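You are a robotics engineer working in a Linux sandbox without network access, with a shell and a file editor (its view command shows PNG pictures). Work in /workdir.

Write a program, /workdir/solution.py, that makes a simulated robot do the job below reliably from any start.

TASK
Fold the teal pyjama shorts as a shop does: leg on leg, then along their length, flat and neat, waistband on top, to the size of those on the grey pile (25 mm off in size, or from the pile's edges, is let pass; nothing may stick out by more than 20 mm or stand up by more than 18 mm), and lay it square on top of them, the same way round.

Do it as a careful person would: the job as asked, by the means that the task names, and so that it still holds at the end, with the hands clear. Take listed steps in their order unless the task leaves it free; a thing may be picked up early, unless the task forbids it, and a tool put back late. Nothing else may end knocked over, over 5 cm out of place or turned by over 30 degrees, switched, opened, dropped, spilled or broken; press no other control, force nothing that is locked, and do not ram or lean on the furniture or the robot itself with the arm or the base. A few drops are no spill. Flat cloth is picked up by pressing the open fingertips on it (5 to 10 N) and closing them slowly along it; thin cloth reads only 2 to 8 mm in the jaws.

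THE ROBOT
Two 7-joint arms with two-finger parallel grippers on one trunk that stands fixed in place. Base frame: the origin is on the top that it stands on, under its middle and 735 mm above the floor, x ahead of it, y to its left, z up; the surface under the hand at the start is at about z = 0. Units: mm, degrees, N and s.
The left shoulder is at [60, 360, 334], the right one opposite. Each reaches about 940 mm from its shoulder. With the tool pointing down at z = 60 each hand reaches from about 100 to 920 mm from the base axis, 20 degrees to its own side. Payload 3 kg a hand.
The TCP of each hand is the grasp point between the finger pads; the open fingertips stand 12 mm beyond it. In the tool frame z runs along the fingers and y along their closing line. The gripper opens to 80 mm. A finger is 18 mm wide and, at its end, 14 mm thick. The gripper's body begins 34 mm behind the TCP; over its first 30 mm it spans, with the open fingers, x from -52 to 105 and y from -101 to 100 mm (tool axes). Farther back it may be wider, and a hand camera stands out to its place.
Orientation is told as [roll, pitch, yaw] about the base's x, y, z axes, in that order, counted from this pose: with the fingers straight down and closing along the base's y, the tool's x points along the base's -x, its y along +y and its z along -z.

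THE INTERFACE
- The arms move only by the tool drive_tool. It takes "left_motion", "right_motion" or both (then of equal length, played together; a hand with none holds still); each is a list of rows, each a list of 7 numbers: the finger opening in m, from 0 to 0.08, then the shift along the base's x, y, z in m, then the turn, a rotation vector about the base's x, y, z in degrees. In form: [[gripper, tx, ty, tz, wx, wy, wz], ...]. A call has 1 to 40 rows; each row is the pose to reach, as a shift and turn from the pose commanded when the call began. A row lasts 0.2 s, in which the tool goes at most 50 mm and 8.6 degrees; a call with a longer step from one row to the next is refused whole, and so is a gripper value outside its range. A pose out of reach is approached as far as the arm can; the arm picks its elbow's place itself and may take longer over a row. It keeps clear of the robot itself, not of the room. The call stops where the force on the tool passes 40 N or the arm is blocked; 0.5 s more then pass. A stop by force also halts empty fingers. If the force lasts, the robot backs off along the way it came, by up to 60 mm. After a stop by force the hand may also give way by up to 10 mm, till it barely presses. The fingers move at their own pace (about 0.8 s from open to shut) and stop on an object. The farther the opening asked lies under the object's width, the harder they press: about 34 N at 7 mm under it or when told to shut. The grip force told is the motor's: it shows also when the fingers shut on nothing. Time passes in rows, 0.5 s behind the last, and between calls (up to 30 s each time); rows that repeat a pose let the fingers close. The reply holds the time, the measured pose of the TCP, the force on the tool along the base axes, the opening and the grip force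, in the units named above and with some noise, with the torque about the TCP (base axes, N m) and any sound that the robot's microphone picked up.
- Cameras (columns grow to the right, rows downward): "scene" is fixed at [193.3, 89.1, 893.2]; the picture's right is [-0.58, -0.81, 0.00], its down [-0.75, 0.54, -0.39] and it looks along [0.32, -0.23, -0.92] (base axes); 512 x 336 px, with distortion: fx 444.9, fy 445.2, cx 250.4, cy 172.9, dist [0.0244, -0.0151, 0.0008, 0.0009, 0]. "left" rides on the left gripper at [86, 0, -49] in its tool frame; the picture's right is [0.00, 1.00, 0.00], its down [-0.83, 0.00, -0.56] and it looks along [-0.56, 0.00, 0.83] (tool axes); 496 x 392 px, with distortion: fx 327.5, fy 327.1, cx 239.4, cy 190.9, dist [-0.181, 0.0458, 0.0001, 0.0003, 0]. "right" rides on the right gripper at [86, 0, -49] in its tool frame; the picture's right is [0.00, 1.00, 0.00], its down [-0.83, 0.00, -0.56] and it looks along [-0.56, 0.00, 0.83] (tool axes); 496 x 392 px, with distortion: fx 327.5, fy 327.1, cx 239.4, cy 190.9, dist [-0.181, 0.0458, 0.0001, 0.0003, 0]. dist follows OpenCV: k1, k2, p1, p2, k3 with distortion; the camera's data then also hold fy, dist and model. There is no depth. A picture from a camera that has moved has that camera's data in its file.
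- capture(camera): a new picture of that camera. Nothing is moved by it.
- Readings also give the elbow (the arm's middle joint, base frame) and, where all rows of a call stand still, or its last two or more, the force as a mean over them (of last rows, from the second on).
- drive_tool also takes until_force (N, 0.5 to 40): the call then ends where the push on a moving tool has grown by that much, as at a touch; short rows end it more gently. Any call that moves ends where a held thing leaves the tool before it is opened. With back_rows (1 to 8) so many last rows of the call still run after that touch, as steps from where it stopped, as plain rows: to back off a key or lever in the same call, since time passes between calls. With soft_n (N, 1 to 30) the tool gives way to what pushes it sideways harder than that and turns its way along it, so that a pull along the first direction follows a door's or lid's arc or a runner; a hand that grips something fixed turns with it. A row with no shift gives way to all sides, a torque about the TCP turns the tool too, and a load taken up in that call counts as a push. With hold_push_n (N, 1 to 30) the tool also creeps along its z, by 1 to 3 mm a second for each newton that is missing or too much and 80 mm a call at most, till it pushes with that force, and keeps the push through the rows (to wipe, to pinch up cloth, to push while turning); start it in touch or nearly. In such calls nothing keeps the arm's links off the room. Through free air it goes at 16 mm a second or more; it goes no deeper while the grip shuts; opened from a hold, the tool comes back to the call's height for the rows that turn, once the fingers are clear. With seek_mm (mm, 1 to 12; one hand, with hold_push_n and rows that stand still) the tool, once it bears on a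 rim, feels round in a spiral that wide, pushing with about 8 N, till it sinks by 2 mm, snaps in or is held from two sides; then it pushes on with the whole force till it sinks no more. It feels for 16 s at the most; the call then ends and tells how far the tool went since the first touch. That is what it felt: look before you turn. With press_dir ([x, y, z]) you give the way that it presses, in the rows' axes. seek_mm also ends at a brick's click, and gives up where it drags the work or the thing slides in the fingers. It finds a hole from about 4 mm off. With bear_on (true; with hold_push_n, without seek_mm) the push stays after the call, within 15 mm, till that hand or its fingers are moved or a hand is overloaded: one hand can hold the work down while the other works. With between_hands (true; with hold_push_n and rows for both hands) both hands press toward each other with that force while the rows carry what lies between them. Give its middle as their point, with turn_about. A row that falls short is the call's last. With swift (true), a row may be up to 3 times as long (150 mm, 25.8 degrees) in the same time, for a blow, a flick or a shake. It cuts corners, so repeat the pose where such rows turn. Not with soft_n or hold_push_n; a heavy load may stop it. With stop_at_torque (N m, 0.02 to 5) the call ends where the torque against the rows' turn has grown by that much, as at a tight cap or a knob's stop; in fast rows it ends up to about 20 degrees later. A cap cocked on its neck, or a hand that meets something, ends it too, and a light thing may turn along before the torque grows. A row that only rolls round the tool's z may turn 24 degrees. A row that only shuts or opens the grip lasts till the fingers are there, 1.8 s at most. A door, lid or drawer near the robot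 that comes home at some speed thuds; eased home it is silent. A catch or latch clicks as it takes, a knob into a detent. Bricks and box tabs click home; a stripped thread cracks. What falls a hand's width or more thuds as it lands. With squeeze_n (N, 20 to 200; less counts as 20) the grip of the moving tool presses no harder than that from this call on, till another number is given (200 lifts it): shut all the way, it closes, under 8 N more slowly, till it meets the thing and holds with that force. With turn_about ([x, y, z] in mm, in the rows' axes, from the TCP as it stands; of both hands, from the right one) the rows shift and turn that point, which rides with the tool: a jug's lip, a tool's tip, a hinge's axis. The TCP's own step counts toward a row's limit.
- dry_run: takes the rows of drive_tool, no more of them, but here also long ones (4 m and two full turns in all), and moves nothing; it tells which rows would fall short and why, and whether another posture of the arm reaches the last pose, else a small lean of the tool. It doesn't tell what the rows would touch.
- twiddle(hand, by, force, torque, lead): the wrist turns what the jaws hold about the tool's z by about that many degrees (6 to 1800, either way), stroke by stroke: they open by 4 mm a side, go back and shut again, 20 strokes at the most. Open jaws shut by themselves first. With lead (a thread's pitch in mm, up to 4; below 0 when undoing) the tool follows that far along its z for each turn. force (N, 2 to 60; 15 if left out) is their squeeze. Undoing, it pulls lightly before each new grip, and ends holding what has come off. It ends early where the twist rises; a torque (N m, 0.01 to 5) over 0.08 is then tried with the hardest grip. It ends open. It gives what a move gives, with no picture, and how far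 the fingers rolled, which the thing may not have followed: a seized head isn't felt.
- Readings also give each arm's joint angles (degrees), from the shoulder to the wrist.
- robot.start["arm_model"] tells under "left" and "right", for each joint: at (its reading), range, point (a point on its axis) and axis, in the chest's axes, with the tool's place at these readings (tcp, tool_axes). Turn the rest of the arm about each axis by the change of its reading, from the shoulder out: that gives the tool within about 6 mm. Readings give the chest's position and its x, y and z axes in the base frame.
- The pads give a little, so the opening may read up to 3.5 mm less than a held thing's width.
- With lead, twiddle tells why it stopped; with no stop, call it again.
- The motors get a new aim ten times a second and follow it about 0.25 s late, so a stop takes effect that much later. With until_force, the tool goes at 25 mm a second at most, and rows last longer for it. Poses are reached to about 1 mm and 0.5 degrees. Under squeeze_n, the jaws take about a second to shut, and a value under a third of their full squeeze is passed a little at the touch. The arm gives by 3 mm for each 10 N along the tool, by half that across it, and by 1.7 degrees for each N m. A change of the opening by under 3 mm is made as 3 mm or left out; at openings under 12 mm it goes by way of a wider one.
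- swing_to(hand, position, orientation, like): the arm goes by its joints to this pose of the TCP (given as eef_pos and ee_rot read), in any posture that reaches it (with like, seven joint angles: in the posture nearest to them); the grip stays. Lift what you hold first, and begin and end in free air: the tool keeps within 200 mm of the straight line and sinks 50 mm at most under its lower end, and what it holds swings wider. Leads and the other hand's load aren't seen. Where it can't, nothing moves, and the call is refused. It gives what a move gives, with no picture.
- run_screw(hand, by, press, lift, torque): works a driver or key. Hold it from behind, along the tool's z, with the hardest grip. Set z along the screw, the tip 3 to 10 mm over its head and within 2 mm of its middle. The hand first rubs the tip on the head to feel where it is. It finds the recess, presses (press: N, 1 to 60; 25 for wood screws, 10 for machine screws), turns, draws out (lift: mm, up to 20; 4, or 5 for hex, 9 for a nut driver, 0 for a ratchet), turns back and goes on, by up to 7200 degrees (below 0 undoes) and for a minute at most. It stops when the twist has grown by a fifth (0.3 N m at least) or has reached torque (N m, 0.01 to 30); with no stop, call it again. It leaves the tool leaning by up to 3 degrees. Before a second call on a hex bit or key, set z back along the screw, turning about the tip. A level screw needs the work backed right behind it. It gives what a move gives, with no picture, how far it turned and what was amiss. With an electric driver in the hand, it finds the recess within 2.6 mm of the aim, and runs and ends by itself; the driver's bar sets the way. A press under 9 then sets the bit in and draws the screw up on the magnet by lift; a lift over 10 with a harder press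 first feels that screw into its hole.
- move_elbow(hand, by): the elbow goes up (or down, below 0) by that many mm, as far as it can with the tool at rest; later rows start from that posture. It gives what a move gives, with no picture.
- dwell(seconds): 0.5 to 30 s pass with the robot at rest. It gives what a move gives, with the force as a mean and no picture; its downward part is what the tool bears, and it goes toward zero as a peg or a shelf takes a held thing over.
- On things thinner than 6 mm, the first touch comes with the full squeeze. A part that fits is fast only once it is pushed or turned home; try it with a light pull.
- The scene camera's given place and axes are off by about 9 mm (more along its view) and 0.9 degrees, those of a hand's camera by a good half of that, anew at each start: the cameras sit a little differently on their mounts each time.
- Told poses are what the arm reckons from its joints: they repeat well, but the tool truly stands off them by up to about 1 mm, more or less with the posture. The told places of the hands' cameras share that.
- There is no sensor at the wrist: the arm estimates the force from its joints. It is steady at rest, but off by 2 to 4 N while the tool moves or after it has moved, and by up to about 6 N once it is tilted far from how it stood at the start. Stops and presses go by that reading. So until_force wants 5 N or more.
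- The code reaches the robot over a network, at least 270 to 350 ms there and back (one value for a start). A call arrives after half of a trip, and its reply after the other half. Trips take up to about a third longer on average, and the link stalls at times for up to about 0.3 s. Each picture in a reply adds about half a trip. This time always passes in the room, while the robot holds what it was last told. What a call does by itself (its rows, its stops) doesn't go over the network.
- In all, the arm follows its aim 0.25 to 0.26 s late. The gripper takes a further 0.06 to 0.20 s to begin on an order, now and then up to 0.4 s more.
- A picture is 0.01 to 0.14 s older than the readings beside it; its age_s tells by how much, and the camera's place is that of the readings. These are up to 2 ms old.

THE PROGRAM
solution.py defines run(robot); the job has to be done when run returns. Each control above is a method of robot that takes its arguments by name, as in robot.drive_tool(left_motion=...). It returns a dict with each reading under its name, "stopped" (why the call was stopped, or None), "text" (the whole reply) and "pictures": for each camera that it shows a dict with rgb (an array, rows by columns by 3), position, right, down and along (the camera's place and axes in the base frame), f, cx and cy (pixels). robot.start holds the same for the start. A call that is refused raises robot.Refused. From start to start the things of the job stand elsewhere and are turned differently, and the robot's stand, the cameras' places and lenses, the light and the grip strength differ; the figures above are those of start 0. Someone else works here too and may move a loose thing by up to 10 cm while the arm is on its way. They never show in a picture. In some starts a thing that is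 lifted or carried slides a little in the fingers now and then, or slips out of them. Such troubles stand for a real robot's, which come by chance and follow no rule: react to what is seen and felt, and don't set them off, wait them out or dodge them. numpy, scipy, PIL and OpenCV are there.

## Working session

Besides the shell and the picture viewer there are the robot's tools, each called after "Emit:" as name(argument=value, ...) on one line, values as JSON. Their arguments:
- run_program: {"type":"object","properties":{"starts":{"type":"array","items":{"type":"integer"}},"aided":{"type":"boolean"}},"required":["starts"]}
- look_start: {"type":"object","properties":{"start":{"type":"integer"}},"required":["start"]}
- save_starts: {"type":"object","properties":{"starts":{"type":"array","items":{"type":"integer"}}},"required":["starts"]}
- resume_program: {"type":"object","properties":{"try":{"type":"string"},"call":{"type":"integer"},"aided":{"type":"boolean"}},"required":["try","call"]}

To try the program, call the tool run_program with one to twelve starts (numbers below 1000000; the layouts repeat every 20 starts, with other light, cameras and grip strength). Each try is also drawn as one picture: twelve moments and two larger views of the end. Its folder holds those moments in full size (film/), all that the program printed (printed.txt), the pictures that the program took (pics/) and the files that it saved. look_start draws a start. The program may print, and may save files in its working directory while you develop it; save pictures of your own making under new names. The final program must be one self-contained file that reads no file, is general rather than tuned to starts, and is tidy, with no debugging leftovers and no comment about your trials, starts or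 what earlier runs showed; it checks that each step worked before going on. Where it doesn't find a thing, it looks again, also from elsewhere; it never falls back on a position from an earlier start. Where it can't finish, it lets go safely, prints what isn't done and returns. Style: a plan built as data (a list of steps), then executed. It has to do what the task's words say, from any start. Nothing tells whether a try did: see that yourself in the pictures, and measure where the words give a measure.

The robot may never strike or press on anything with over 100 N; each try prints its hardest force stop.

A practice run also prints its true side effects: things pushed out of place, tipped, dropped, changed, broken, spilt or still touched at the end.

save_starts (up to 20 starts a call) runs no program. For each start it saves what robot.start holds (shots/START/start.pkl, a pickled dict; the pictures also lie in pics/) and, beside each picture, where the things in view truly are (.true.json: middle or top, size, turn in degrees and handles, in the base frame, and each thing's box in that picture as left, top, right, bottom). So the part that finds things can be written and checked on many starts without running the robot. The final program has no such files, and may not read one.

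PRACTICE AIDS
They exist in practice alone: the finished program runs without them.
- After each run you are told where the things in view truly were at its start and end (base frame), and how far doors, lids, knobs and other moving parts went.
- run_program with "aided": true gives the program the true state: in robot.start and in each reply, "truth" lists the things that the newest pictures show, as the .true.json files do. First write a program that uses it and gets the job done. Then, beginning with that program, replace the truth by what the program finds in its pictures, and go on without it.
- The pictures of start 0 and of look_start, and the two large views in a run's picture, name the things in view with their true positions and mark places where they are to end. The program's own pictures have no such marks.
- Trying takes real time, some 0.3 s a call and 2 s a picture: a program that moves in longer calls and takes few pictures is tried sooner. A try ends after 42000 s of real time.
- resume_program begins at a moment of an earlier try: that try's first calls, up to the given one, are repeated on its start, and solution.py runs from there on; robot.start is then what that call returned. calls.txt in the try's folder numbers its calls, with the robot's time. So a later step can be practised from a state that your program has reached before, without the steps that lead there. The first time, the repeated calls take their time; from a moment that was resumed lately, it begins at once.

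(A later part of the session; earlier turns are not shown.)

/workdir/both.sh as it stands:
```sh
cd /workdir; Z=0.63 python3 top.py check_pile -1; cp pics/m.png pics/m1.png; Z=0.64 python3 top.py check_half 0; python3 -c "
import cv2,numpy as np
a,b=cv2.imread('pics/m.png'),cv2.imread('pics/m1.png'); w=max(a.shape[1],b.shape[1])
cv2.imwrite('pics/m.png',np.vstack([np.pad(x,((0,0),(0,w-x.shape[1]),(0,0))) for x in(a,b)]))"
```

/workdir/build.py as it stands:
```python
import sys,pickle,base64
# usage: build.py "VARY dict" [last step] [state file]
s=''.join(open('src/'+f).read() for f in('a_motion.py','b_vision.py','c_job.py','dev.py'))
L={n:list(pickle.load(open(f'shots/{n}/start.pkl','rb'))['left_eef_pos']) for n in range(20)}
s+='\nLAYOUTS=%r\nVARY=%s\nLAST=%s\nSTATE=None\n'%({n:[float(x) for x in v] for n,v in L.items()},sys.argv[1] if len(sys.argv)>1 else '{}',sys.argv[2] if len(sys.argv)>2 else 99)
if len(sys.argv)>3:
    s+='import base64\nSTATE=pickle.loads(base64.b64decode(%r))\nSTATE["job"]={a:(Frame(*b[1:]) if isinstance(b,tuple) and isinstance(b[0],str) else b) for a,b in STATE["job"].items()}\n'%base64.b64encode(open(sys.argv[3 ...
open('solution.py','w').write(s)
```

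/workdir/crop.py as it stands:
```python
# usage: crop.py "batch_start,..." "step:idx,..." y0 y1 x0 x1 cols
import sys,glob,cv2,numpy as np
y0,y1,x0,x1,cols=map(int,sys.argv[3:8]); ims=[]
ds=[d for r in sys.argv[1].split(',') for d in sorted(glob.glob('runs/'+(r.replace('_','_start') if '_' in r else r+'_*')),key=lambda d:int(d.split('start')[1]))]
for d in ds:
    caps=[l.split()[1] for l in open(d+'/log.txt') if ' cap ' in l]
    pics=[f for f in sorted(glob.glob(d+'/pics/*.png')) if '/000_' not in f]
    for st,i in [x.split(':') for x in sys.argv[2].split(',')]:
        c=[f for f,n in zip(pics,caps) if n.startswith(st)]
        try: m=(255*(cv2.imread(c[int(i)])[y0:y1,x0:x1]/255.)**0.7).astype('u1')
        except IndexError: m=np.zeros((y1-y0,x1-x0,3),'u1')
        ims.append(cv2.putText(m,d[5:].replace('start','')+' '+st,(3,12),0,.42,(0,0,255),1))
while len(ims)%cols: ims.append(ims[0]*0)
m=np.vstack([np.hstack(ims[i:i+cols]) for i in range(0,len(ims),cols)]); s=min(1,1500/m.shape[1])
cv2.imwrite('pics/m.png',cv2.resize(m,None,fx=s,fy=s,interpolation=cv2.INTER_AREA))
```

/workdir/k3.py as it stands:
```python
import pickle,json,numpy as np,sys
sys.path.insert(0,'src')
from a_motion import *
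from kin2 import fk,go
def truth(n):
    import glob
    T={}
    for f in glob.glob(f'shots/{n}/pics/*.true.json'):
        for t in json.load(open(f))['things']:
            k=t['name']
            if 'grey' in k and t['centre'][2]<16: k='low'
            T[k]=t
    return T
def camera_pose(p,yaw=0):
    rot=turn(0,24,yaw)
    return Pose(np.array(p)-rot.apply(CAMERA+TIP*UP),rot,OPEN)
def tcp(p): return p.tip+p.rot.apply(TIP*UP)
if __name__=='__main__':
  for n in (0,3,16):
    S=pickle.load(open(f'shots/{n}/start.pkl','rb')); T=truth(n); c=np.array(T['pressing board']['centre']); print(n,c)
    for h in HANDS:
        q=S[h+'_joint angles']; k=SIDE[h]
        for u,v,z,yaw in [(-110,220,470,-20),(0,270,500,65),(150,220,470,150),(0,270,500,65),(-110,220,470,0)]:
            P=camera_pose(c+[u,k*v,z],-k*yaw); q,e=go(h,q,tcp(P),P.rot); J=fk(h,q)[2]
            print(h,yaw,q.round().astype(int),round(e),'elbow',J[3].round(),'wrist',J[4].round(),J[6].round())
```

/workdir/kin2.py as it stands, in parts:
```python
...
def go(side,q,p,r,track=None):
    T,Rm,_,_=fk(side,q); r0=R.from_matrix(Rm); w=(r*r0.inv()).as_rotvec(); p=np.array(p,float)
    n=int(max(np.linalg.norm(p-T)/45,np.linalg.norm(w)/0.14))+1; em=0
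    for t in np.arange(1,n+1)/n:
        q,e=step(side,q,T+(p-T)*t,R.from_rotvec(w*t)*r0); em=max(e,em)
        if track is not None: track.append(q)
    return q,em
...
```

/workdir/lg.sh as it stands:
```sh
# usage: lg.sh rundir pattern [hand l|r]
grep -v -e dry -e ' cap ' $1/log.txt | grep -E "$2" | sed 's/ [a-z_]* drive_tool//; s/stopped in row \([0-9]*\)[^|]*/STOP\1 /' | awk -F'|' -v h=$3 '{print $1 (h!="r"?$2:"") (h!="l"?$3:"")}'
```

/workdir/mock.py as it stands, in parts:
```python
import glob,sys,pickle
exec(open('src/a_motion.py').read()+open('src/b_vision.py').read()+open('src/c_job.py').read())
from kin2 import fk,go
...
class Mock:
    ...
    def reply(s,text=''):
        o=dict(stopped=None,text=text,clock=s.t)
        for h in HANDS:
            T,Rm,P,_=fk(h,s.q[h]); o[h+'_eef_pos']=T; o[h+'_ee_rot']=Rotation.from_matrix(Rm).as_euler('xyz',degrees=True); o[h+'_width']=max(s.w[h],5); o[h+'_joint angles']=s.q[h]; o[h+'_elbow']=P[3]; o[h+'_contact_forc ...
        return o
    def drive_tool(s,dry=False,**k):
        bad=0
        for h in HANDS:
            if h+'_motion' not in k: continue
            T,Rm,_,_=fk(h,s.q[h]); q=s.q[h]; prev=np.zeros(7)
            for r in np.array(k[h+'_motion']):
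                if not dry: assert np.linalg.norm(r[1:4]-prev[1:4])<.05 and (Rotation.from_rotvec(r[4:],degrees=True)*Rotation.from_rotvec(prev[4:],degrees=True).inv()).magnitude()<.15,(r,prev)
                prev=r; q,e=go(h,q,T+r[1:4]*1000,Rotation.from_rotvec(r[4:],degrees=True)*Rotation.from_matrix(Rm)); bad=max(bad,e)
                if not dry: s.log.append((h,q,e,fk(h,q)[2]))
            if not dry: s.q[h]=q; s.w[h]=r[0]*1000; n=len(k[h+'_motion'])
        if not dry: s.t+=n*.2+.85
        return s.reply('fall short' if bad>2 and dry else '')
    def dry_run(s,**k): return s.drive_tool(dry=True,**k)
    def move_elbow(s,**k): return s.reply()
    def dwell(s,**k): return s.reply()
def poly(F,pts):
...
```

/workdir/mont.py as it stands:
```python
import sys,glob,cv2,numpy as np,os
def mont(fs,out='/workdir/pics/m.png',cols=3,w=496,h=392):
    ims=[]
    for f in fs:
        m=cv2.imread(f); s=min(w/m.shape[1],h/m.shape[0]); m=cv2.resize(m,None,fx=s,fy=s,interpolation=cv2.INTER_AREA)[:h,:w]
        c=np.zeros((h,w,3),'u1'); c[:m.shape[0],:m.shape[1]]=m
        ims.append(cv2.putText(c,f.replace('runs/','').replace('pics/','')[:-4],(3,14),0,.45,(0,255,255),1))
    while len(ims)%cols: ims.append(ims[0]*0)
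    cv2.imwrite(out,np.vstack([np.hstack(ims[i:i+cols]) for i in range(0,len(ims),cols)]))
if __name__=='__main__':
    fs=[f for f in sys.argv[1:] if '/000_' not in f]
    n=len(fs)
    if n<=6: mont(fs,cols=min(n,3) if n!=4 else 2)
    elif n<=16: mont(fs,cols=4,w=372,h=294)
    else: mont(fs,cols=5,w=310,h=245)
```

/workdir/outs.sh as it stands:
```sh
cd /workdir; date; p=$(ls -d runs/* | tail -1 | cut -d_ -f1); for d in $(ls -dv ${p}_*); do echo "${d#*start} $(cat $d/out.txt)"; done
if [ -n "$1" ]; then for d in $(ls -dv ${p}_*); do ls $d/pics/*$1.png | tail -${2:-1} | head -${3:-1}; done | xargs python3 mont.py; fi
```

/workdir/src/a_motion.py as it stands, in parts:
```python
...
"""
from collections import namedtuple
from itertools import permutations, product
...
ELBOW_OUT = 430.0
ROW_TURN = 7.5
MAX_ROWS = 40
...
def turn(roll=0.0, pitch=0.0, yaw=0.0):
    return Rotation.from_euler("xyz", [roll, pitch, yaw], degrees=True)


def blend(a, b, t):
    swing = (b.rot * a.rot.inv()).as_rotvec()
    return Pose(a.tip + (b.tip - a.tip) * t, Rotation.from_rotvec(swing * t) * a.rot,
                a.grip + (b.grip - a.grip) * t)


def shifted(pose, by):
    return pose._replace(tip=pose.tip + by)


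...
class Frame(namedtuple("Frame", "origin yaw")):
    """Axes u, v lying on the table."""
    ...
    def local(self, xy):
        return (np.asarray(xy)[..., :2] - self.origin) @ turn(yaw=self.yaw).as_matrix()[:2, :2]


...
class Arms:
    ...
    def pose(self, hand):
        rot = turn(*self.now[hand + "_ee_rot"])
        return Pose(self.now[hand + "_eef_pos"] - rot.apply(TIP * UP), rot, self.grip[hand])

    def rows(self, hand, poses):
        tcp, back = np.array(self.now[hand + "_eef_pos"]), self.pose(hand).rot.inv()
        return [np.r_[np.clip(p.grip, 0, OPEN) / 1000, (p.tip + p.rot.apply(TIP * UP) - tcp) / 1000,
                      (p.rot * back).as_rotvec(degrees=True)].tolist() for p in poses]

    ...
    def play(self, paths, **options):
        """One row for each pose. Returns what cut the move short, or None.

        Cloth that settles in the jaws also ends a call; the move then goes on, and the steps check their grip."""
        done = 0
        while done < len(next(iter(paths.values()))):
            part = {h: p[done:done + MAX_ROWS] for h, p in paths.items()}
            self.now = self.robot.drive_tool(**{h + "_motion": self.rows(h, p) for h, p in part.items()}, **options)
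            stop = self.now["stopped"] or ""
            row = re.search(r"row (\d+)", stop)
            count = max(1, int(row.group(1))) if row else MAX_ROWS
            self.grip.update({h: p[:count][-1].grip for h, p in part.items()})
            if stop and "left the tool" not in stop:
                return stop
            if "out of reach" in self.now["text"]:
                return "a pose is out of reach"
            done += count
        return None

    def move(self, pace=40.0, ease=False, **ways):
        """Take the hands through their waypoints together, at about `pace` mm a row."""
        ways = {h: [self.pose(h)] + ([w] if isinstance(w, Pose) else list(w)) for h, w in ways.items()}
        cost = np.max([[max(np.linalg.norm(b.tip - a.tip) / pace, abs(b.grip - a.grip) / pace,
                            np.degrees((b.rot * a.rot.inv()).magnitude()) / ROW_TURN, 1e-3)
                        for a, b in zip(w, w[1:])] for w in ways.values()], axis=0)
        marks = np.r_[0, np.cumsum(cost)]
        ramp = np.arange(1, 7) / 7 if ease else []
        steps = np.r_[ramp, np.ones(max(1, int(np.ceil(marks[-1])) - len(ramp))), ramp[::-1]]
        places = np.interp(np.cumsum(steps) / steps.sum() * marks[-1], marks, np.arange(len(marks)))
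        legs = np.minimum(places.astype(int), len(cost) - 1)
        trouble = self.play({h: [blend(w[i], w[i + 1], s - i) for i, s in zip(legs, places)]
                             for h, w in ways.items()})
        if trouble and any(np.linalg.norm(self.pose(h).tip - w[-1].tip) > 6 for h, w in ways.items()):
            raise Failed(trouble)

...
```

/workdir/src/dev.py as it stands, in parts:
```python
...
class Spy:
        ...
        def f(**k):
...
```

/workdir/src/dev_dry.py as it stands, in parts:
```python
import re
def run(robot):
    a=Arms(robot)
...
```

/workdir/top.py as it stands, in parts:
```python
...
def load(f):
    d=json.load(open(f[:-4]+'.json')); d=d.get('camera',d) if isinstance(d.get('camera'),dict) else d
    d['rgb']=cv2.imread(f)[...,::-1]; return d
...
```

Emit:
run_program(starts=[0,10,16,1,3,8], aided=true)

```text
start 0: the program ran to its end; ended at 3 s after 1 calls; force stops 0; side effects: none; picture: runs/030_start0/film.png
truly, at the start (base frame, mm): teal pyjama shorts middle [464.0, -69.0, 10.0], its own corners (two of the hem, then the upper outer ends) [[696.0, -391.0, 13.0], [708.0, 244.0, 13.0], [227.0, 135.0, 14.0], [219.0, -258.0, 18.0]], the middle of its top edge [222.0, -64.0, 9.0], 100% lying open; pressing board middle [462.0, -69.0, 4.0], turned 89.0 degrees; folded grey shorts middle [507.0, 490.0, 24.0], turned 97.0 degrees; folded grey shorts middle [514.0, 488.0, 8.0], turned 95.0 degrees
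truly, at the end (base frame, mm): teal pyjama shorts middle [464.0, -69.0, 10.0], its own corners (two of the hem, then the upper outer ends) [[696.0, -391.0, 13.0], [708.0, 244.0, 13.0], [227.0, 135.0, 14.0], [219.0, -258.0, 18.0]], the middle of its top edge [222.0, -64.0, 9.0], 100% lying open

start 10: the program ran to its end; ended at 2 s after 1 calls; force stops 0; side effects: none; picture: runs/030_start10/film.png
truly, at the start (base frame, mm): teal pyjama shorts middle [469.0, -49.0, 10.0], its own corners (two of the hem, then the upper outer ends) [[707.0, -367.0, 13.0], [708.0, 268.0, 13.0], [228.0, 150.0, 14.0], [228.0, -243.0, 18.0]], the middle of its top edge [227.0, -48.0, 9.0], 100% lying open; pressing board middle [467.0, -49.0, 4.0], turned 90.0 degrees; folded grey shorts middle [504.0, 504.0, 24.0], turned 101.0 degrees
truly, at the end (base frame, mm): teal pyjama shorts middle [469.0, -49.0, 10.0], its own corners (two of the hem, then the upper outer ends) [[707.0, -367.0, 13.0], [708.0, 268.0, 13.0], [228.0, 150.0, 14.0], [228.0, -243.0, 18.0]], the middle of its top edge [227.0, -48.0, 9.0], 100% lying open

start 16: the program ran to its end; ended at 2 s after 1 calls; force stops 0; side effects: none; picture: runs/030_start16/film.png
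truly, at the start (base frame, mm): teal pyjama shorts middle [453.0, -169.0, 10.0], its own corners (two of the hem, then the upper outer ends) [[705.0, -476.0, 13.0], [677.0, 158.0, 13.0], [203.0, 18.0, 14.0], [221.0, -375.0, 18.0]], the middle of its top edge [212.0, -180.0, 9.0], 100% lying open; pressing board middle [451.0, -169.0, 4.0], turned 93.0 degrees; folded grey shorts middle [456.0, 402.0, 24.0], turned 86.0 degrees; folded grey shorts middle [464.0, 397.0, 8.0], turned 83.0 degrees
truly, at the end (base frame, mm): teal pyjama shorts middle [453.0, -169.0, 10.0], its own corners (two of the hem, then the upper outer ends) [[705.0, -476.0, 13.0], [677.0, 158.0, 13.0], [203.0, 18.0, 14.0], [221.0, -375.0, 18.0]], the middle of its top edge [212.0, -180.0, 9.0], 100% lying open; pressing board middle [451.0, -169.0, 4.0], turned 93.0 degrees; folded grey shorts middle [456.0, 402.0, 24.0], turned 86.0 degrees; folded grey shorts middle [464.0, 397.0, 8.0], turned 83.0 degrees

start 1: the program ran to its end; ended at 2 s after 1 calls; force stops 0; side effects: none; picture: runs/030_start1/film.png
truly, at the start (base frame, mm): teal pyjama shorts middle [448.0, -98.0, 10.0], its own corners (two of the hem, then the upper outer ends) [[686.0, -416.0, 13.0], [686.0, 219.0, 13.0], [207.0, 101.0, 14.0], [207.0, -293.0, 18.0]], the middle of its top edge [206.0, -98.0, 9.0], 100% lying open; pressing board middle [446.0, -98.0, 4.0], turned 90.0 degrees; folded grey shorts middle [482.0, 442.0, 24.0], turned 85.0 degrees; folded grey shorts middle [489.0, 436.0, 8.0], turned 82.0 degrees
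truly, at the end (base frame, mm): teal pyjama shorts middle [448.0, -98.0, 10.0], its own corners (two of the hem, then the upper outer ends) [[686.0, -416.0, 13.0], [686.0, 219.0, 13.0], [207.0, 101.0, 14.0], [207.0, -293.0, 18.0]], the middle of its top edge [206.0, -98.0, 9.0], 100% lying open; pressing board middle [446.0, -98.0, 4.0], turned 90.0 degrees

start 3: the program ran to its end; ended at 2 s after 1 calls; force stops 0; side effects: none; picture: runs/030_start3/film.png
truly, at the start (base frame, mm): teal pyjama shorts middle [416.0, -34.0, 10.0], its own corners (two of the hem, then the upper outer ends) [[656.0, -350.0, 13.0], [652.0, 284.0, 13.0], [173.0, 163.0, 14.0], [176.0, -231.0, 18.0]], the middle of its top edge [174.0, -36.0, 9.0], 100% lying open; pressing board middle [414.0, -34.0, 4.0], turned 90.0 degrees; folded grey shorts middle [467.0, 507.0, 24.0], turned 98.0 degrees; folded grey shorts middle [473.0, 504.0, 8.0], turned 96.0 degrees
truly, at the end (base frame, mm): teal pyjama shorts middle [416.0, -34.0, 10.0], its own corners (two of the hem, then the upper outer ends) [[656.0, -350.0, 13.0], [652.0, 284.0, 13.0], [173.0, 163.0, 14.0], [176.0, -231.0, 18.0]], the middle of its top edge [174.0, -36.0, 9.0], 100% lying open; pressing board middle [414.0, -34.0, 4.0], turned 90.0 degrees

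start 8: the program ran to its end; ended at 2 s after 1 calls; force stops 0; side effects: none; picture: runs/030_start8/film.png
truly, at the start (base frame, mm): teal pyjama shorts middle [431.0, -106.0, 10.0], its own corners (two of the hem, then the upper outer ends) [[663.0, -428.0, 13.0], [676.0, 206.0, 13.0], [194.0, 97.0, 14.0], [187.0, -296.0, 18.0]], the middle of its top edge [190.0, -102.0, 9.0], 100% lying open; folded grey shorts middle [518.0, 451.0, 24.0], turned 89.0 degrees; pressing board middle [430.0, -106.0, 4.0], turned 89.0 degrees; folded grey shorts middle [526.0, 450.0, 8.0], turned 86.0 degrees
truly, at the end (base frame, mm): teal pyjama shorts middle [431.0, -106.0, 10.0], its own corners (two of the hem, then the upper outer ends) [[663.0, -428.0, 13.0], [676.0, 206.0, 13.0], [194.0, 97.0, 14.0], [187.0, -296.0, 18.0]], the middle of its top edge [190.0, -102.0, 9.0], 100% lying open; pressing board middle [430.0, -106.0, 4.0], turned 89.0 degrees
```

```bash
cd /workdir && bash outs.sh | cut -c1-330; sh both.sh; cp pics/m.png pics/m2.png; python3 crop.py 030 raise:0,take:-1,lift:0 100 380 115 365 9
```

```text
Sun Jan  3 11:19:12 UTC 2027
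0 K {'po': 70, 'pl': 45, 'no': 70}
 EXC find_shorts 1 NameError("name 're' is not defined") [654, 377, 371, 138, 117]
1 K {'re': 60}
 EXC find_shorts 1 NameError("name 're' is not defined") [654, 377, 371, 138, 117]
3 K {'re': 60, 'rel': 40, 'ro': 56}
 EXC find_shorts 1 NameError("name 're' is not defined") [654, 377, 371, 138, 117]
8 K {'po': 70, 'pl': 20, 'no': 60}
 EXC find_shorts 1 NameError("name 're' is not defined") [654, 377, 371, 138, 117]
10 K {'re': 45, 'rel': 44, 'ro': 50}
 EXC find_shorts 1 NameError("name 're' is not defined") [654, 377, 371, 138, 117]
16 K {'po': 64, 'pl': 45, 'no': 60}
 EXC find_shorts 1 NameError("name 're' is not defined") [654, 377, 371, 138, 117]Traceback (most recent call last):
  File "/workdir/top.py", line 25, in <module>
    cols=min(len(ims),1500//ims[0].shape[1])
                            ~~~^^^
IndexError: list index out of range
Traceback (most recent call last):
  File "/workdir/top.py", line 25, in <module>
    cols=min(len(ims),1500//ims[0].shape[1])
                            ~~~^^^
IndexError: list index out of range
```

View /workdir/pics/m2.png

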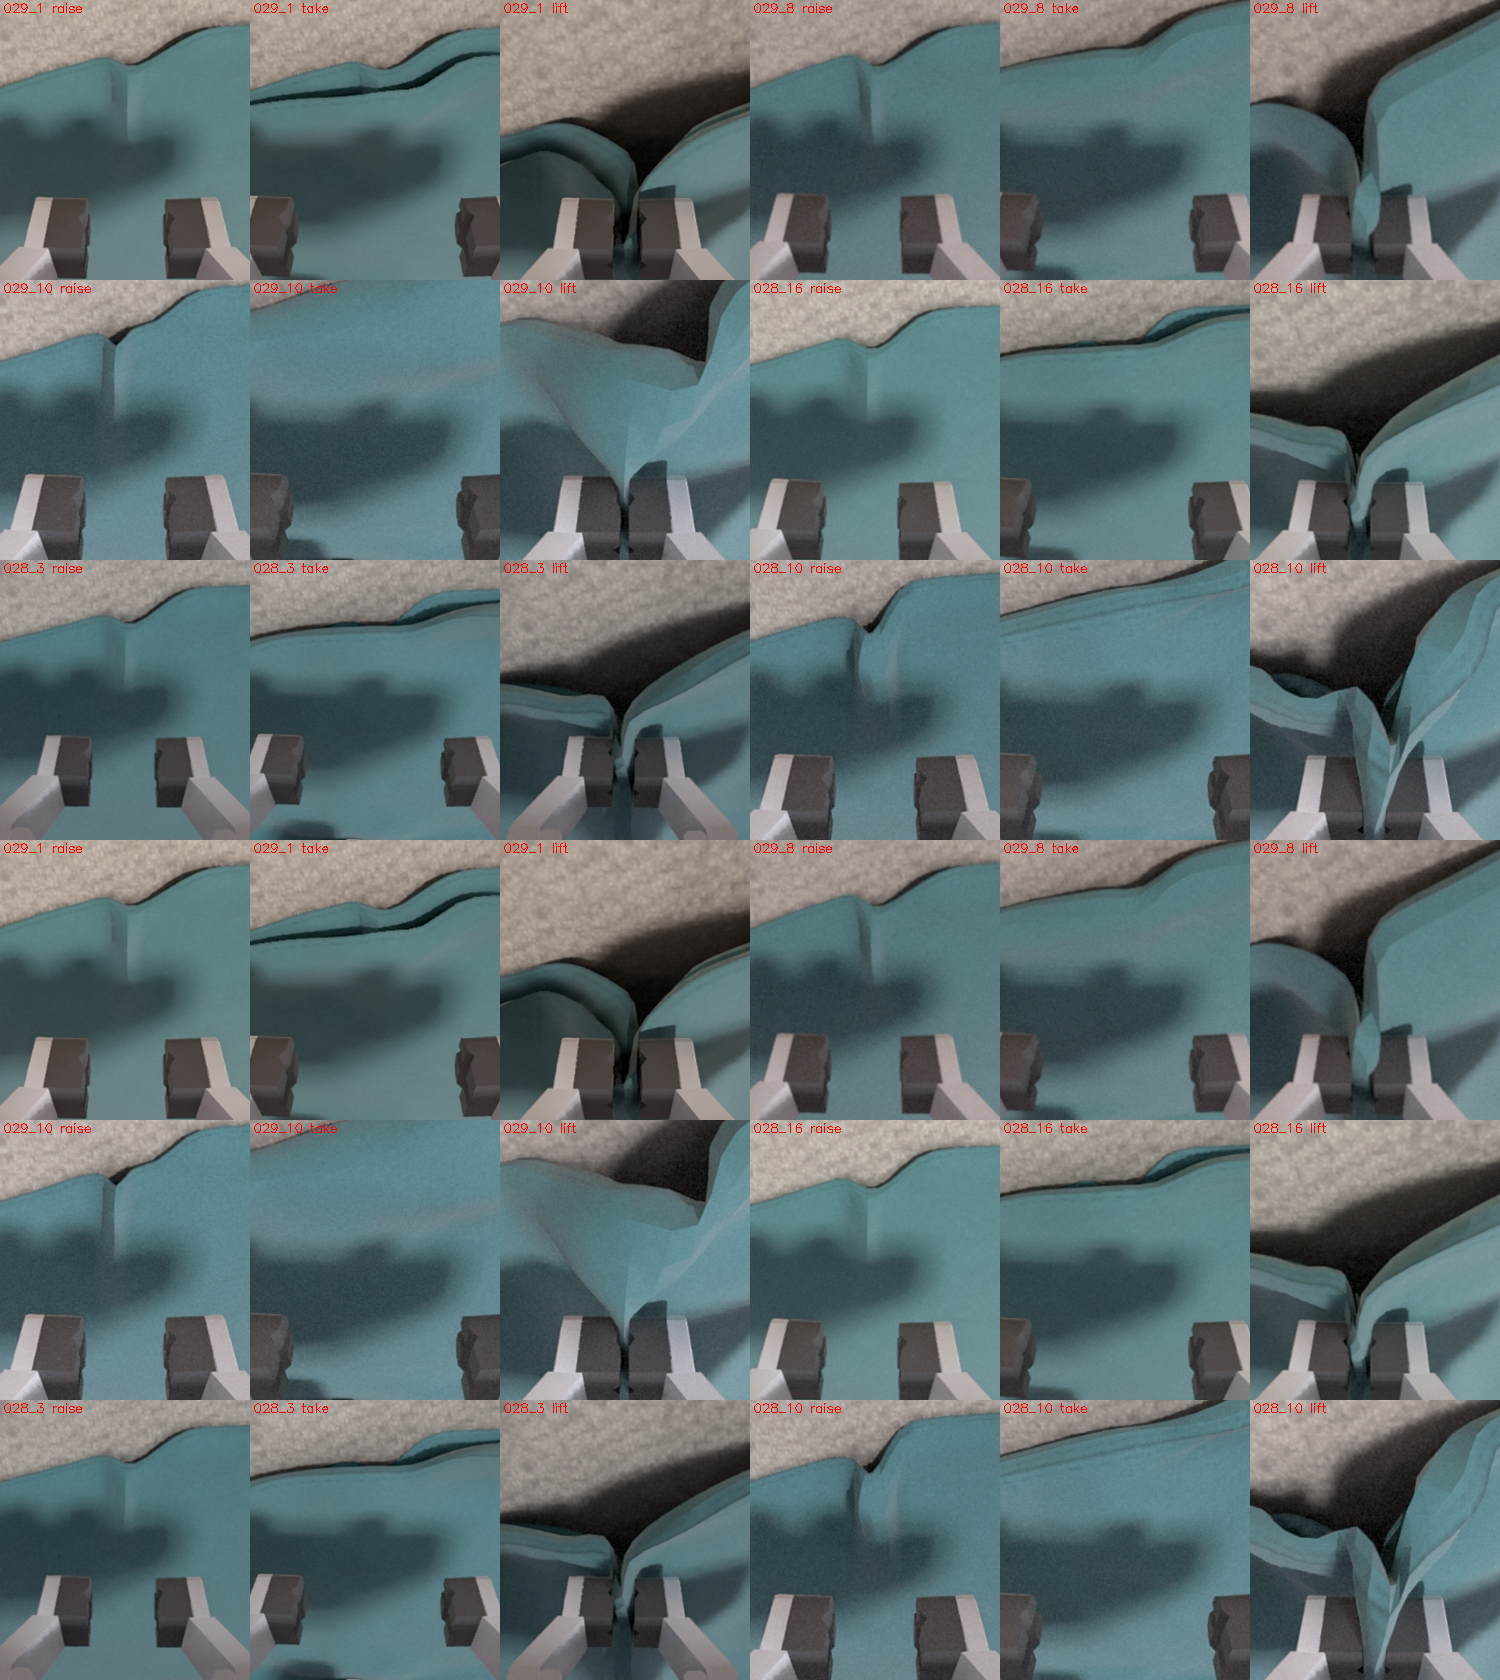

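View /workdir/pics/m.png

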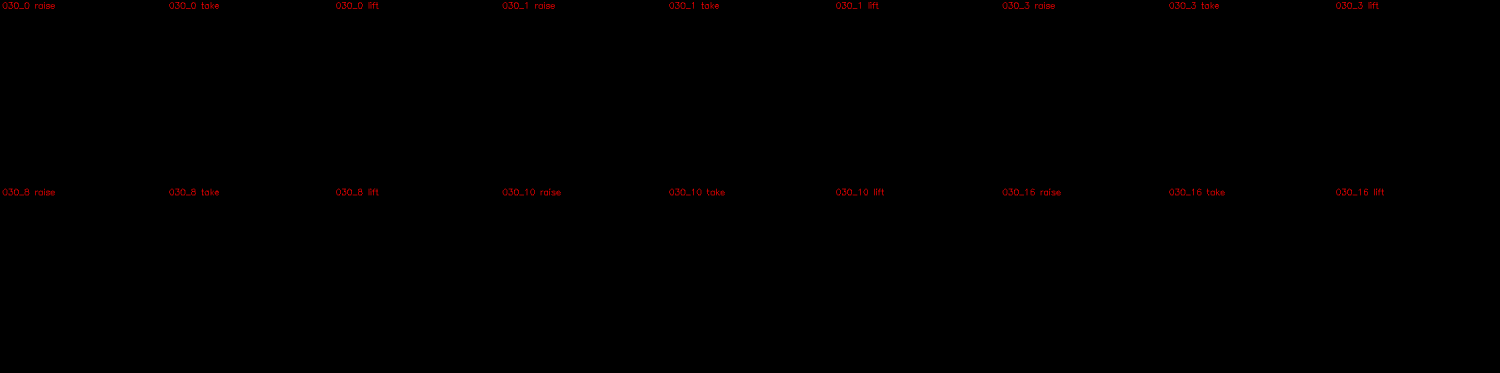

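```bash
cd /workdir && python3 - <<'E'
p='src/a_motion.py'; s=open(p).read()
s=s.replace("from collections import","import re\nfrom collections import")
i=s.index("        done = 0\n");j=s.index("    def move(")
s=s[:i]+'''        while all(paths.values()):
            lead = int(max(rows_between(self.pose(h), p[0], ROW_SHIFT, ROW_TURN + 1) for h, p in paths.items()))
            paths = {h: [blend(self.pose(h), p[0], k / (lead + 1)) for k in range(1, lead + 1)] + p for h, p in paths.items()}
            self.now = self.robot.drive_tool(**{h + "_motion": self.rows(h, p[:MAX_ROWS]) for h, p in paths.items()}, **options)
            stop = self.now["stopped"] or ""
            row = re.search(r"row (\\d+)", stop)
            done = max(1, int(row.group(1))) if row else MAX_ROWS
            self.grip.update({h: p[:done][-1].grip for h, p in paths.items()})
            if stop and "left the tool" not in stop:
                return stop
            if "out of reach" in self.now["text"]:
                return "a pose is out of reach"
            paths = {h: p[done:] for h, p in paths.items()}
        return None

'''+s[j:]
s=s.replace('''        cost = np.max([[max(np.linalg.norm(b.tip - a.tip) / pace, abs(b.grip - a.grip) / pace,
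                            np.degrees((b.rot * a.rot.inv()).magnitude()) / ROW_TURN, 1e-3)
''','''        cost = np.max([[max(rows_between(a, b, pace, ROW_TURN), abs(b.grip - a.grip) / pace, 1e-3)
''')
s=s.replace("def shifted(",'''def rows_between(a, b, shift, degrees):
    return max(np.linalg.norm(b.tip - a.tip) / shift, np.degrees((b.rot * a.rot.inv()).magnitude()) / degrees)


def shifted(''').replace("ROW_TURN = 7.5","ROW_SHIFT = 48.0\nROW_TURN = 7.5")
open(p,'w').write(s)
p='mock.py'; s=open(p).read()
s=s.replace("        return s.reply('fall short' if bad>2 and dry else '')","        o=s.reply('fall short' if bad>2 and dry else '')\n        if 'until_force' in k: o['stopped']='touch'\n        return o")
s=s.replace("        bad=0\n","        bad=0\n        if 'until_force' in k: k={a:(b[:4] if len(b)<20 else b[:11]) if 'motion' in a else b for a,b in k.items()}\n")
s=s.replace("    def dwell(","    def capture(s,**k): return s.reply()\n    def swing_to(s,hand,position,orientation,like):\n        s.q[hand]=go(hand,np.array(like),np.array(position),turn(*orientation))[0]; return s.reply()\n    def dwell(")
s=s.replace("ALL={}","ALL={}; OUT=open('/dev/null','w')")
open(p,'w').write(s)
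E
python3 mock.py "[0]" "re=60" | tail -3 | cut -c1-120 && python3 build.py "{0:dict(po=70,pl=45,no=70),16:dict(po=64,pl=45,no=60),1:dict(re=60),3:dict(re=60,rel=40,ro=56),8:dict(po=70,pl=20,no=60),10:dict(re=45,rel=44,ro=50)}" 11
```

```text
check_pile      | l err 0 ey 322 lim j4 58 j6 48
pat_side        | l err 0 ey 357 lim j4 8 j6 11
check_pile      | l err 0 ey 460 lim j4 13 j6 28
```

Emit:
run_program(starts=[0,10,16,1,3,8], aided=true)

```text
start 0: the program ran to its end; ended at 185 s after 86 calls; force stops 0; side effects: none; picture: runs/031_start0/film.png
truly, at the start (base frame, mm): teal pyjama shorts middle [464.0, -69.0, 10.0], its own corners (two of the hem, then the upper outer ends) [[696.0, -391.0, 13.0], [708.0, 244.0, 13.0], [227.0, 135.0, 14.0], [219.0, -258.0, 18.0]], the middle of its top edge [222.0, -64.0, 9.0], 100% lying open; pressing board middle [462.0, -69.0, 4.0], turned 89.0 degrees; folded grey shorts middle [507.0, 490.0, 24.0], turned 97.0 degrees; folded grey shorts middle [514.0, 488.0, 8.0], turned 95.0 degrees
truly, at the end (base frame, mm): teal pyjama shorts middle [545.0, 460.0, 41.0], its own corners (two of the hem, then the upper outer ends) [[450.0, 615.0, 38.0], [428.0, 606.0, 43.0], [394.0, 465.0, 34.0], [395.0, 487.0, 60.0]], the middle of its top edge [439.0, 301.0, 38.0], 31% lying open; pressing board middle [462.0, -69.0, 4.0], turned 89.0 degrees

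start 10: the program ran to its end; ended at 209 s after 95 calls; force stops 0; side effects: none; picture: runs/031_start10/film.png
truly, at the start (base frame, mm): teal pyjama shorts middle [469.0, -49.0, 10.0], its own corners (two of the hem, then the upper outer ends) [[707.0, -367.0, 13.0], [708.0, 268.0, 13.0], [228.0, 150.0, 14.0], [228.0, -243.0, 18.0]], the middle of its top edge [227.0, -48.0, 9.0], 100% lying open; pressing board middle [467.0, -49.0, 4.0], turned 90.0 degrees; folded grey shorts middle [504.0, 504.0, 24.0], turned 101.0 degrees
truly, at the end (base frame, mm): teal pyjama shorts middle [544.0, 484.0, 42.0], its own corners (two of the hem, then the upper outer ends) [[464.0, 630.0, 33.0], [426.0, 633.0, 40.0], [393.0, 498.0, 34.0], [392.0, 496.0, 49.0]], the middle of its top edge [447.0, 315.0, 40.0], 31% lying open; pressing board middle [467.0, -49.0, 4.0], turned 90.0 degrees

start 16: the program ran to its end; ended at 185 s after 78 calls; force stops 0; side effects: none; picture: runs/031_start16/film.png
truly, at the start (base frame, mm): teal pyjama shorts middle [453.0, -169.0, 10.0], its own corners (two of the hem, then the upper outer ends) [[705.0, -476.0, 13.0], [677.0, 158.0, 13.0], [203.0, 18.0, 14.0], [221.0, -375.0, 18.0]], the middle of its top edge [212.0, -180.0, 9.0], 100% lying open; pressing board middle [451.0, -169.0, 4.0], turned 93.0 degrees; folded grey shorts middle [456.0, 402.0, 24.0], turned 86.0 degrees; folded grey shorts middle [464.0, 397.0, 8.0], turned 83.0 degrees
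truly, at the end (base frame, mm): teal pyjama shorts middle [481.0, 383.0, 42.0], its own corners (two of the hem, then the upper outer ends) [[454.0, 561.0, 25.0], [439.0, 560.0, 51.0], [326.0, 442.0, 36.0], [329.0, 441.0, 59.0]], the middle of its top edge [317.0, 252.0, 46.0], 32% lying open; pressing board middle [451.0, -169.0, 4.0], turned 93.0 degrees

start 1: the program ran to its end; ended at 187 s after 83 calls; force stops 0; side effects: none; picture: runs/031_start1/film.png
truly, at the start (base frame, mm): teal pyjama shorts middle [448.0, -98.0, 10.0], its own corners (two of the hem, then the upper outer ends) [[686.0, -416.0, 13.0], [686.0, 219.0, 13.0], [207.0, 101.0, 14.0], [207.0, -293.0, 18.0]], the middle of its top edge [206.0, -98.0, 9.0], 100% lying open; pressing board middle [446.0, -98.0, 4.0], turned 90.0 degrees; folded grey shorts middle [482.0, 442.0, 24.0], turned 85.0 degrees; folded grey shorts middle [489.0, 436.0, 8.0], turned 82.0 degrees
truly, at the end (base frame, mm): teal pyjama shorts middle [507.0, 422.0, 41.0], its own corners (two of the hem, then the upper outer ends) [[508.0, 595.0, 30.0], [433.0, 596.0, 34.0], [342.0, 483.0, 35.0], [376.0, 503.0, 47.0]], the middle of its top edge [342.0, 311.0, 55.0], 34% lying open; pressing board middle [446.0, -98.0, 4.0], turned 90.0 degrees

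start 3: the program ran to its end; ended at 190 s after 92 calls; force stops 0; side effects: none; picture: runs/031_start3/film.png
truly, at the start (base frame, mm): teal pyjama shorts middle [416.0, -34.0, 10.0], its own corners (two of the hem, then the upper outer ends) [[656.0, -350.0, 13.0], [652.0, 284.0, 13.0], [173.0, 163.0, 14.0], [176.0, -231.0, 18.0]], the middle of its top edge [174.0, -36.0, 9.0], 100% lying open; pressing board middle [414.0, -34.0, 4.0], turned 90.0 degrees; folded grey shorts middle [467.0, 507.0, 24.0], turned 98.0 degrees; folded grey shorts middle [473.0, 504.0, 8.0], turned 96.0 degrees
truly, at the end (base frame, mm): teal pyjama shorts middle [498.0, 481.0, 42.0], its own corners (two of the hem, then the upper outer ends) [[422.0, 638.0, 35.0], [380.0, 634.0, 43.0], [331.0, 491.0, 35.0], [359.0, 526.0, 49.0]], the middle of its top edge [378.0, 332.0, 56.0], 33% lying open; pressing board middle [414.0, -34.0, 4.0], turned 90.0 degrees

start 8: the program ran to its end; ended at 167 s after 81 calls; force stops 0; side effects: none; picture: runs/031_start8/film.png
truly, at the start (base frame, mm): teal pyjama shorts middle [431.0, -106.0, 10.0], its own corners (two of the hem, then the upper outer ends) [[663.0, -428.0, 13.0], [676.0, 206.0, 13.0], [194.0, 97.0, 14.0], [187.0, -296.0, 18.0]], the middle of its top edge [190.0, -102.0, 9.0], 100% lying open; folded grey shorts middle [518.0, 451.0, 24.0], turned 89.0 degrees; pressing board middle [430.0, -106.0, 4.0], turned 89.0 degrees; folded grey shorts middle [526.0, 450.0, 8.0], turned 86.0 degrees
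truly, at the end (base frame, mm): teal pyjama shorts middle [542.0, 421.0, 42.0], its own corners (two of the hem, then the upper outer ends) [[493.0, 582.0, 33.0], [487.0, 600.0, 56.0], [378.0, 468.0, 35.0], [389.0, 472.0, 49.0]], the middle of its top edge [391.0, 281.0, 45.0], 31% lying open; pressing board middle [430.0, -106.0, 4.0], turned 89.0 degrees
```

```bash
cd /workdir && bash outs.sh | cut -c1-330; sh both.sh; cp pics/m.png pics/m2.png; python3 crop.py 031 raise:0,take:-1,lift:0 100 380 115 365 9
```

```text
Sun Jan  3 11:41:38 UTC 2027
0 K {'po': 70, 'pl': 45, 'no': 70}
 nip 10.1 w 4.0 fl 7.6,6.6 pinc 27 [2.6, 2.2] 25 pre 476,310 6,188 46.0 half 43 (-30, -32) 467,336 3,197 low 456,323 20,210 top 36.0 fold 15,24
 fl 6.9 nip 12.7 take 59 [7.2, 4.2]  lift 62 [6.8, 4.0]  lay 77 [6.8, 4.0] (72, -18)
  pile 86 box 19,-19 294,295 c 94,292 71,285 22,149 25,171 n 49,-19 top 75.0
1 K {'re': 60}
 nip 10.2 w 2.2 fl 7.6,7.6 pinc 27 [8.6, 3.0] 25 pre 482,283 2,185 39.0 half 43 (-30, -32) 479,306 1,192 low 463,321 7,202 top 36.0 fold 5,12
 fl 7.8 nip 12.8 w 10.6 nip 12.5 take 65 [4.6, 4.1]  lift 68 [4.3, 4.0]  lay 74 [4.3, 4.0] (0, -18)
  pile 83 box -3,6 311,315 c 147,314 73,306 -5,184 26,208 n 14,13 top 68.0
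3 K {'re': 60, 'rel': 40, 'ro': 56}
 nip 9.9 w 2.1 fl 7.2,7.4 pinc 26 [7.9, 1.9] 25 pre 481,288 4,192 37.0 half 44 (-20, -32) 479,309 2,199 low 460,319 5,202 top 36.0 fold 8,16
 fl 8.8 nip 12.7 w 10.6 nip 11.7 take 67 [5.0, 3.5]  lift 70 [4.8, 3.5]  lay 83 [4.8, 3.5] (56, -18)
  pile 92 box 2,-9 305,299 c 110,297 68,298 1,163 33,194 n 27,-1 top 68.0
8 K {'po': 70, 'pl': 20, 'no': 60}
 nip 9.6 w 3.2 fl 7.0,7.3 pinc 29 [7.9, 1.8] 25 pre 481,288 1,188 41.0 half 45 (-30, -32) 477,312 -0,194 low 443,327 5,203 top 37.0 fold 6,12
 fl 7.5 nip 12.1 take 61 [7.2, 4.1]  lift 64 [6.8, 4.1]  lay 72 [6.8, 4.1] (16, -18)
  pile 81 box -1,-13 288,309 c 109,291 103,309 -2,174 9,178 n 17,-13 top 72.0
10 K {'re': 45, 'rel': 44, 'ro': 50}
 nip 9.9 w 5.4 fl 7.4,7.0 pinc 27 [8.3, 2.2] 25 pre 460,313 1,193 42.0 half 43 (-30, -32) 461,318 0,194 low 464,320 16,206 top 39.0 fold 9,17
 fl 7.4 nip 12.5 w 11.9 nip 12.5 take 65 [7.9, 4.0]  lift 68 [7.6, 4.0]  lay 86 [7.6, 4.0] (96, -18)
  pile 95 box 21,-12 298,308 c 121,293 84,302 28,175 26,173 n 49,-15 top 75.0
16 K {'po': 64, 'pl': 45, 'no': 60}
 nip 10.1 w 6.9 fl 7.2,6.5 pinc 27 [7.5, 3.4] 25 pre 478,296 3,188 44.0 half 44 (-30, -32) 473,323 1,197 low 446,327 8,203 top 36.0 fold 9,16
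 fl 7.2 nip 12.6 take 60 [7.8, 6.6]  lift 63 [7.4, 4.0]  lay 69 [7.4, 4.0] (0, -18)
  pile 78 box 3,-0 289,319 c 121,318 106,316 5,188 8,187 n 13,-2 top 71.0
```

View /workdir/pics/m2.png

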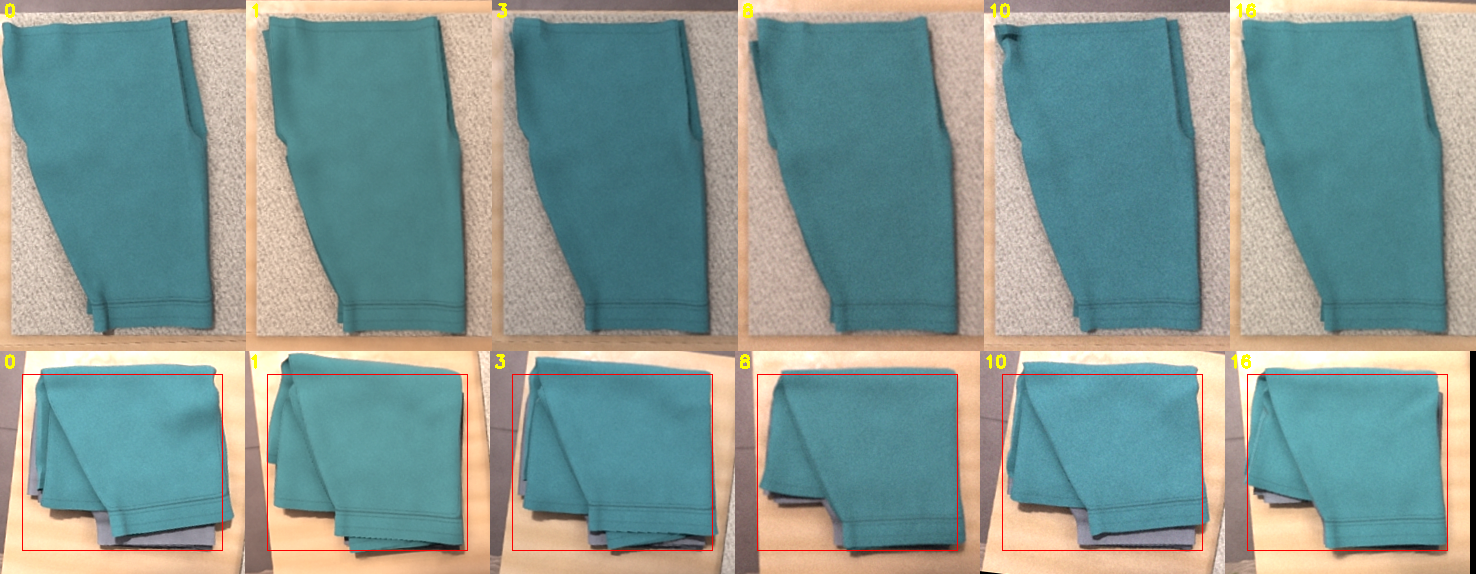

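View /workdir/pics/m.png

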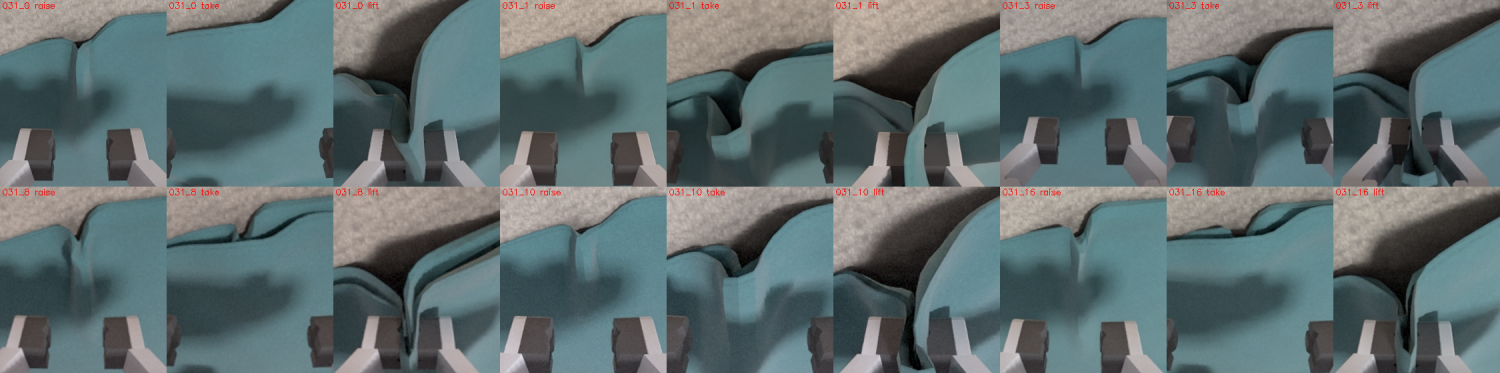

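```bash
cd /workdir && cat > drag.py <<'E'
import sys,glob,pickle
exec(open('src/a_motion.py').read())
I=lambda a:' '.join('%4.0f,%4.0f'%tuple(r[:2]) for r in np.atleast_2d(a))
for b in sys.argv[1:]:
  for d in sorted(glob.glob(f'runs/{b}_*'),key=lambda d:int(d.split('start')[1])):
    L=[l.split() for l in open(d+'/log.txt') if ' cap ' in l]
    J=pickle.load(open(max(glob.glob(d+'/state*.pkl'),key=lambda f:int(f.split('state')[1][:-4])),'rb'))['job']
    if 'folded' not in J: continue
    F=Frame(*J['pile'][1:]); g=lambda n:F.local(np.array([[float(x) for x in c.split(',')] for c in [l for l in L if l[1]==n][0][4:-2]]))
    rest=F.local(F.origin+J['rest'][:2]); a=g('lay')+rest
    print(d[5:].ljust(12),'rest',I(rest),'| laid',I(a),'| extra',I(g('check_pile')-a))
E
python3 drag.py 028 031; sh lg.sh runs/031_start10 'lay|draw' | cut -c1-150 | tail -9
```

```text
028_start0   rest   40,  50 | laid  118, 275   63, 283   -5, 167   -8, 187 | extra  -18, -23   -3,  -9   -9,  -4    2,  -2
028_start1   rest    0,   0 | laid  126, 298   69, 295  -16, 185   -4, 195 | extra    0,   0    0,   0    0,   0   -1,   2
028_start3   rest   35,  44 | laid   79, 291   60, 294   -9, 182   -3, 184 | extra   -9, -16   -3, -12   -9,  -8    3,   7
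028_start8   rest    5,   6 | laid   79, 286   63, 294  -16, 181   -6, 187 | extra   -5,  -6   -2,  -4   -0,  -1   -0,   1
028_start10  rest   55,  69 | laid  128, 309   78, 299    2, 172    0, 192 | extra  -28, -14   -4,  -7  -14, -12    1,  -2
028_start16  rest    0,   0 | laid   82, 299   62, 282  -17, 176   -6, 200 | extra    0,   0   -1,  -0    0,   0   -0,   1
031_start0   rest   46,  55 | laid  112, 314   75, 296   26, 159   19, 181 | extra  -18, -22   -4, -11   -4, -10    6, -10
031_start1   rest    0,   0 | laid  147, 314   73, 306   -5, 184   26, 208 | extra    0,   0    0,   0    0,   0    0,   0
031_start3   rest   36,  43 | laid  128, 316   73, 308    2, 169   30, 198 | extra  -18, -19   -5, -10   -2,  -6    3,  -4
031_start8   rest   10,  12 | laid  119, 303  104, 312   -4, 174    7, 178 | extra  -10, -12   -2,  -3    1,   0    1,   0
031_start10  rest   61,  74 | laid  148, 317   87, 311   38, 179   26, 175 | extra  -27, -25   -3,  -9  -10,  -5    1,  -2
031_start16  rest    0,   0 | laid  121, 318  106, 315    4, 188    8, 187 | extra    0,   0   -0,   1    1,   0    0,   0
84 t 184.3   l 286 489 323.3 r 0 -0 -80 f -0 -1 -1 w 7.6 e 462  r 326 264 331.5 r 35 -0 10 f -1 0 -0 w 4.0 e -235
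85 lay dwell t 186.2   l 286 489 323.3 r 0 -0 -80 f -0 -1 -1 w 7.6 e 462  r 326 264 331.5 r 35 -0 10 f -1 0 -0 w 4.0 e -235
86 t 192.1   l 567 539 62.8 r -30 0 -80 f -2 -1 1 w 7.6 e 575  r 591 309 62.6 r 35 0 10 f -4 1 1 w 4.0 e -124
88 t 194.1   l 567 539 62.9 r -30 0 -80 f -2 -1 1 w 7.6 e 575  r 593 298 66.9 r 35 0 10 f -2 -0 -2 w 36.0 e -129
89 t 195.8   l 567 539 62.9 r -30 0 -80 f -2 -1 1 w 7.6 e 575  r 602 245 104.1 r 35 0 10 f -3 1 0 w 36.0 e -158
90 t 198.9   l 614 623 57.9 r -30 0 -80 f -1 -2 -1 w 7.6 e 576  r 602 246 104.5 r 35 0 10 f -2 1 1 w 36.0 e -158
91 t 200.3   l 614 623 64.0 r -30 0 -80 f -1 -0 -2 w 24.5 e 575  r 602 246 104.4 r 35 0 10 f -2 1 1 w 36.0 e -158
92 t 202.0   l 658 630 63.7 r -30 -0 -80 f -1 -1 0 w 24.5 e 551  r 602 246 104.4 r 35 0 10 f -2 1 1 w 36.0 e -158
93 t 205.1   l 659 630 213.8 r -30 0 -80 f 0 -0 -1 w 24.5 e 538  r 527 -150 261.7 r 0 0 -0 f -2 1 2 w 79.9 e -329
```

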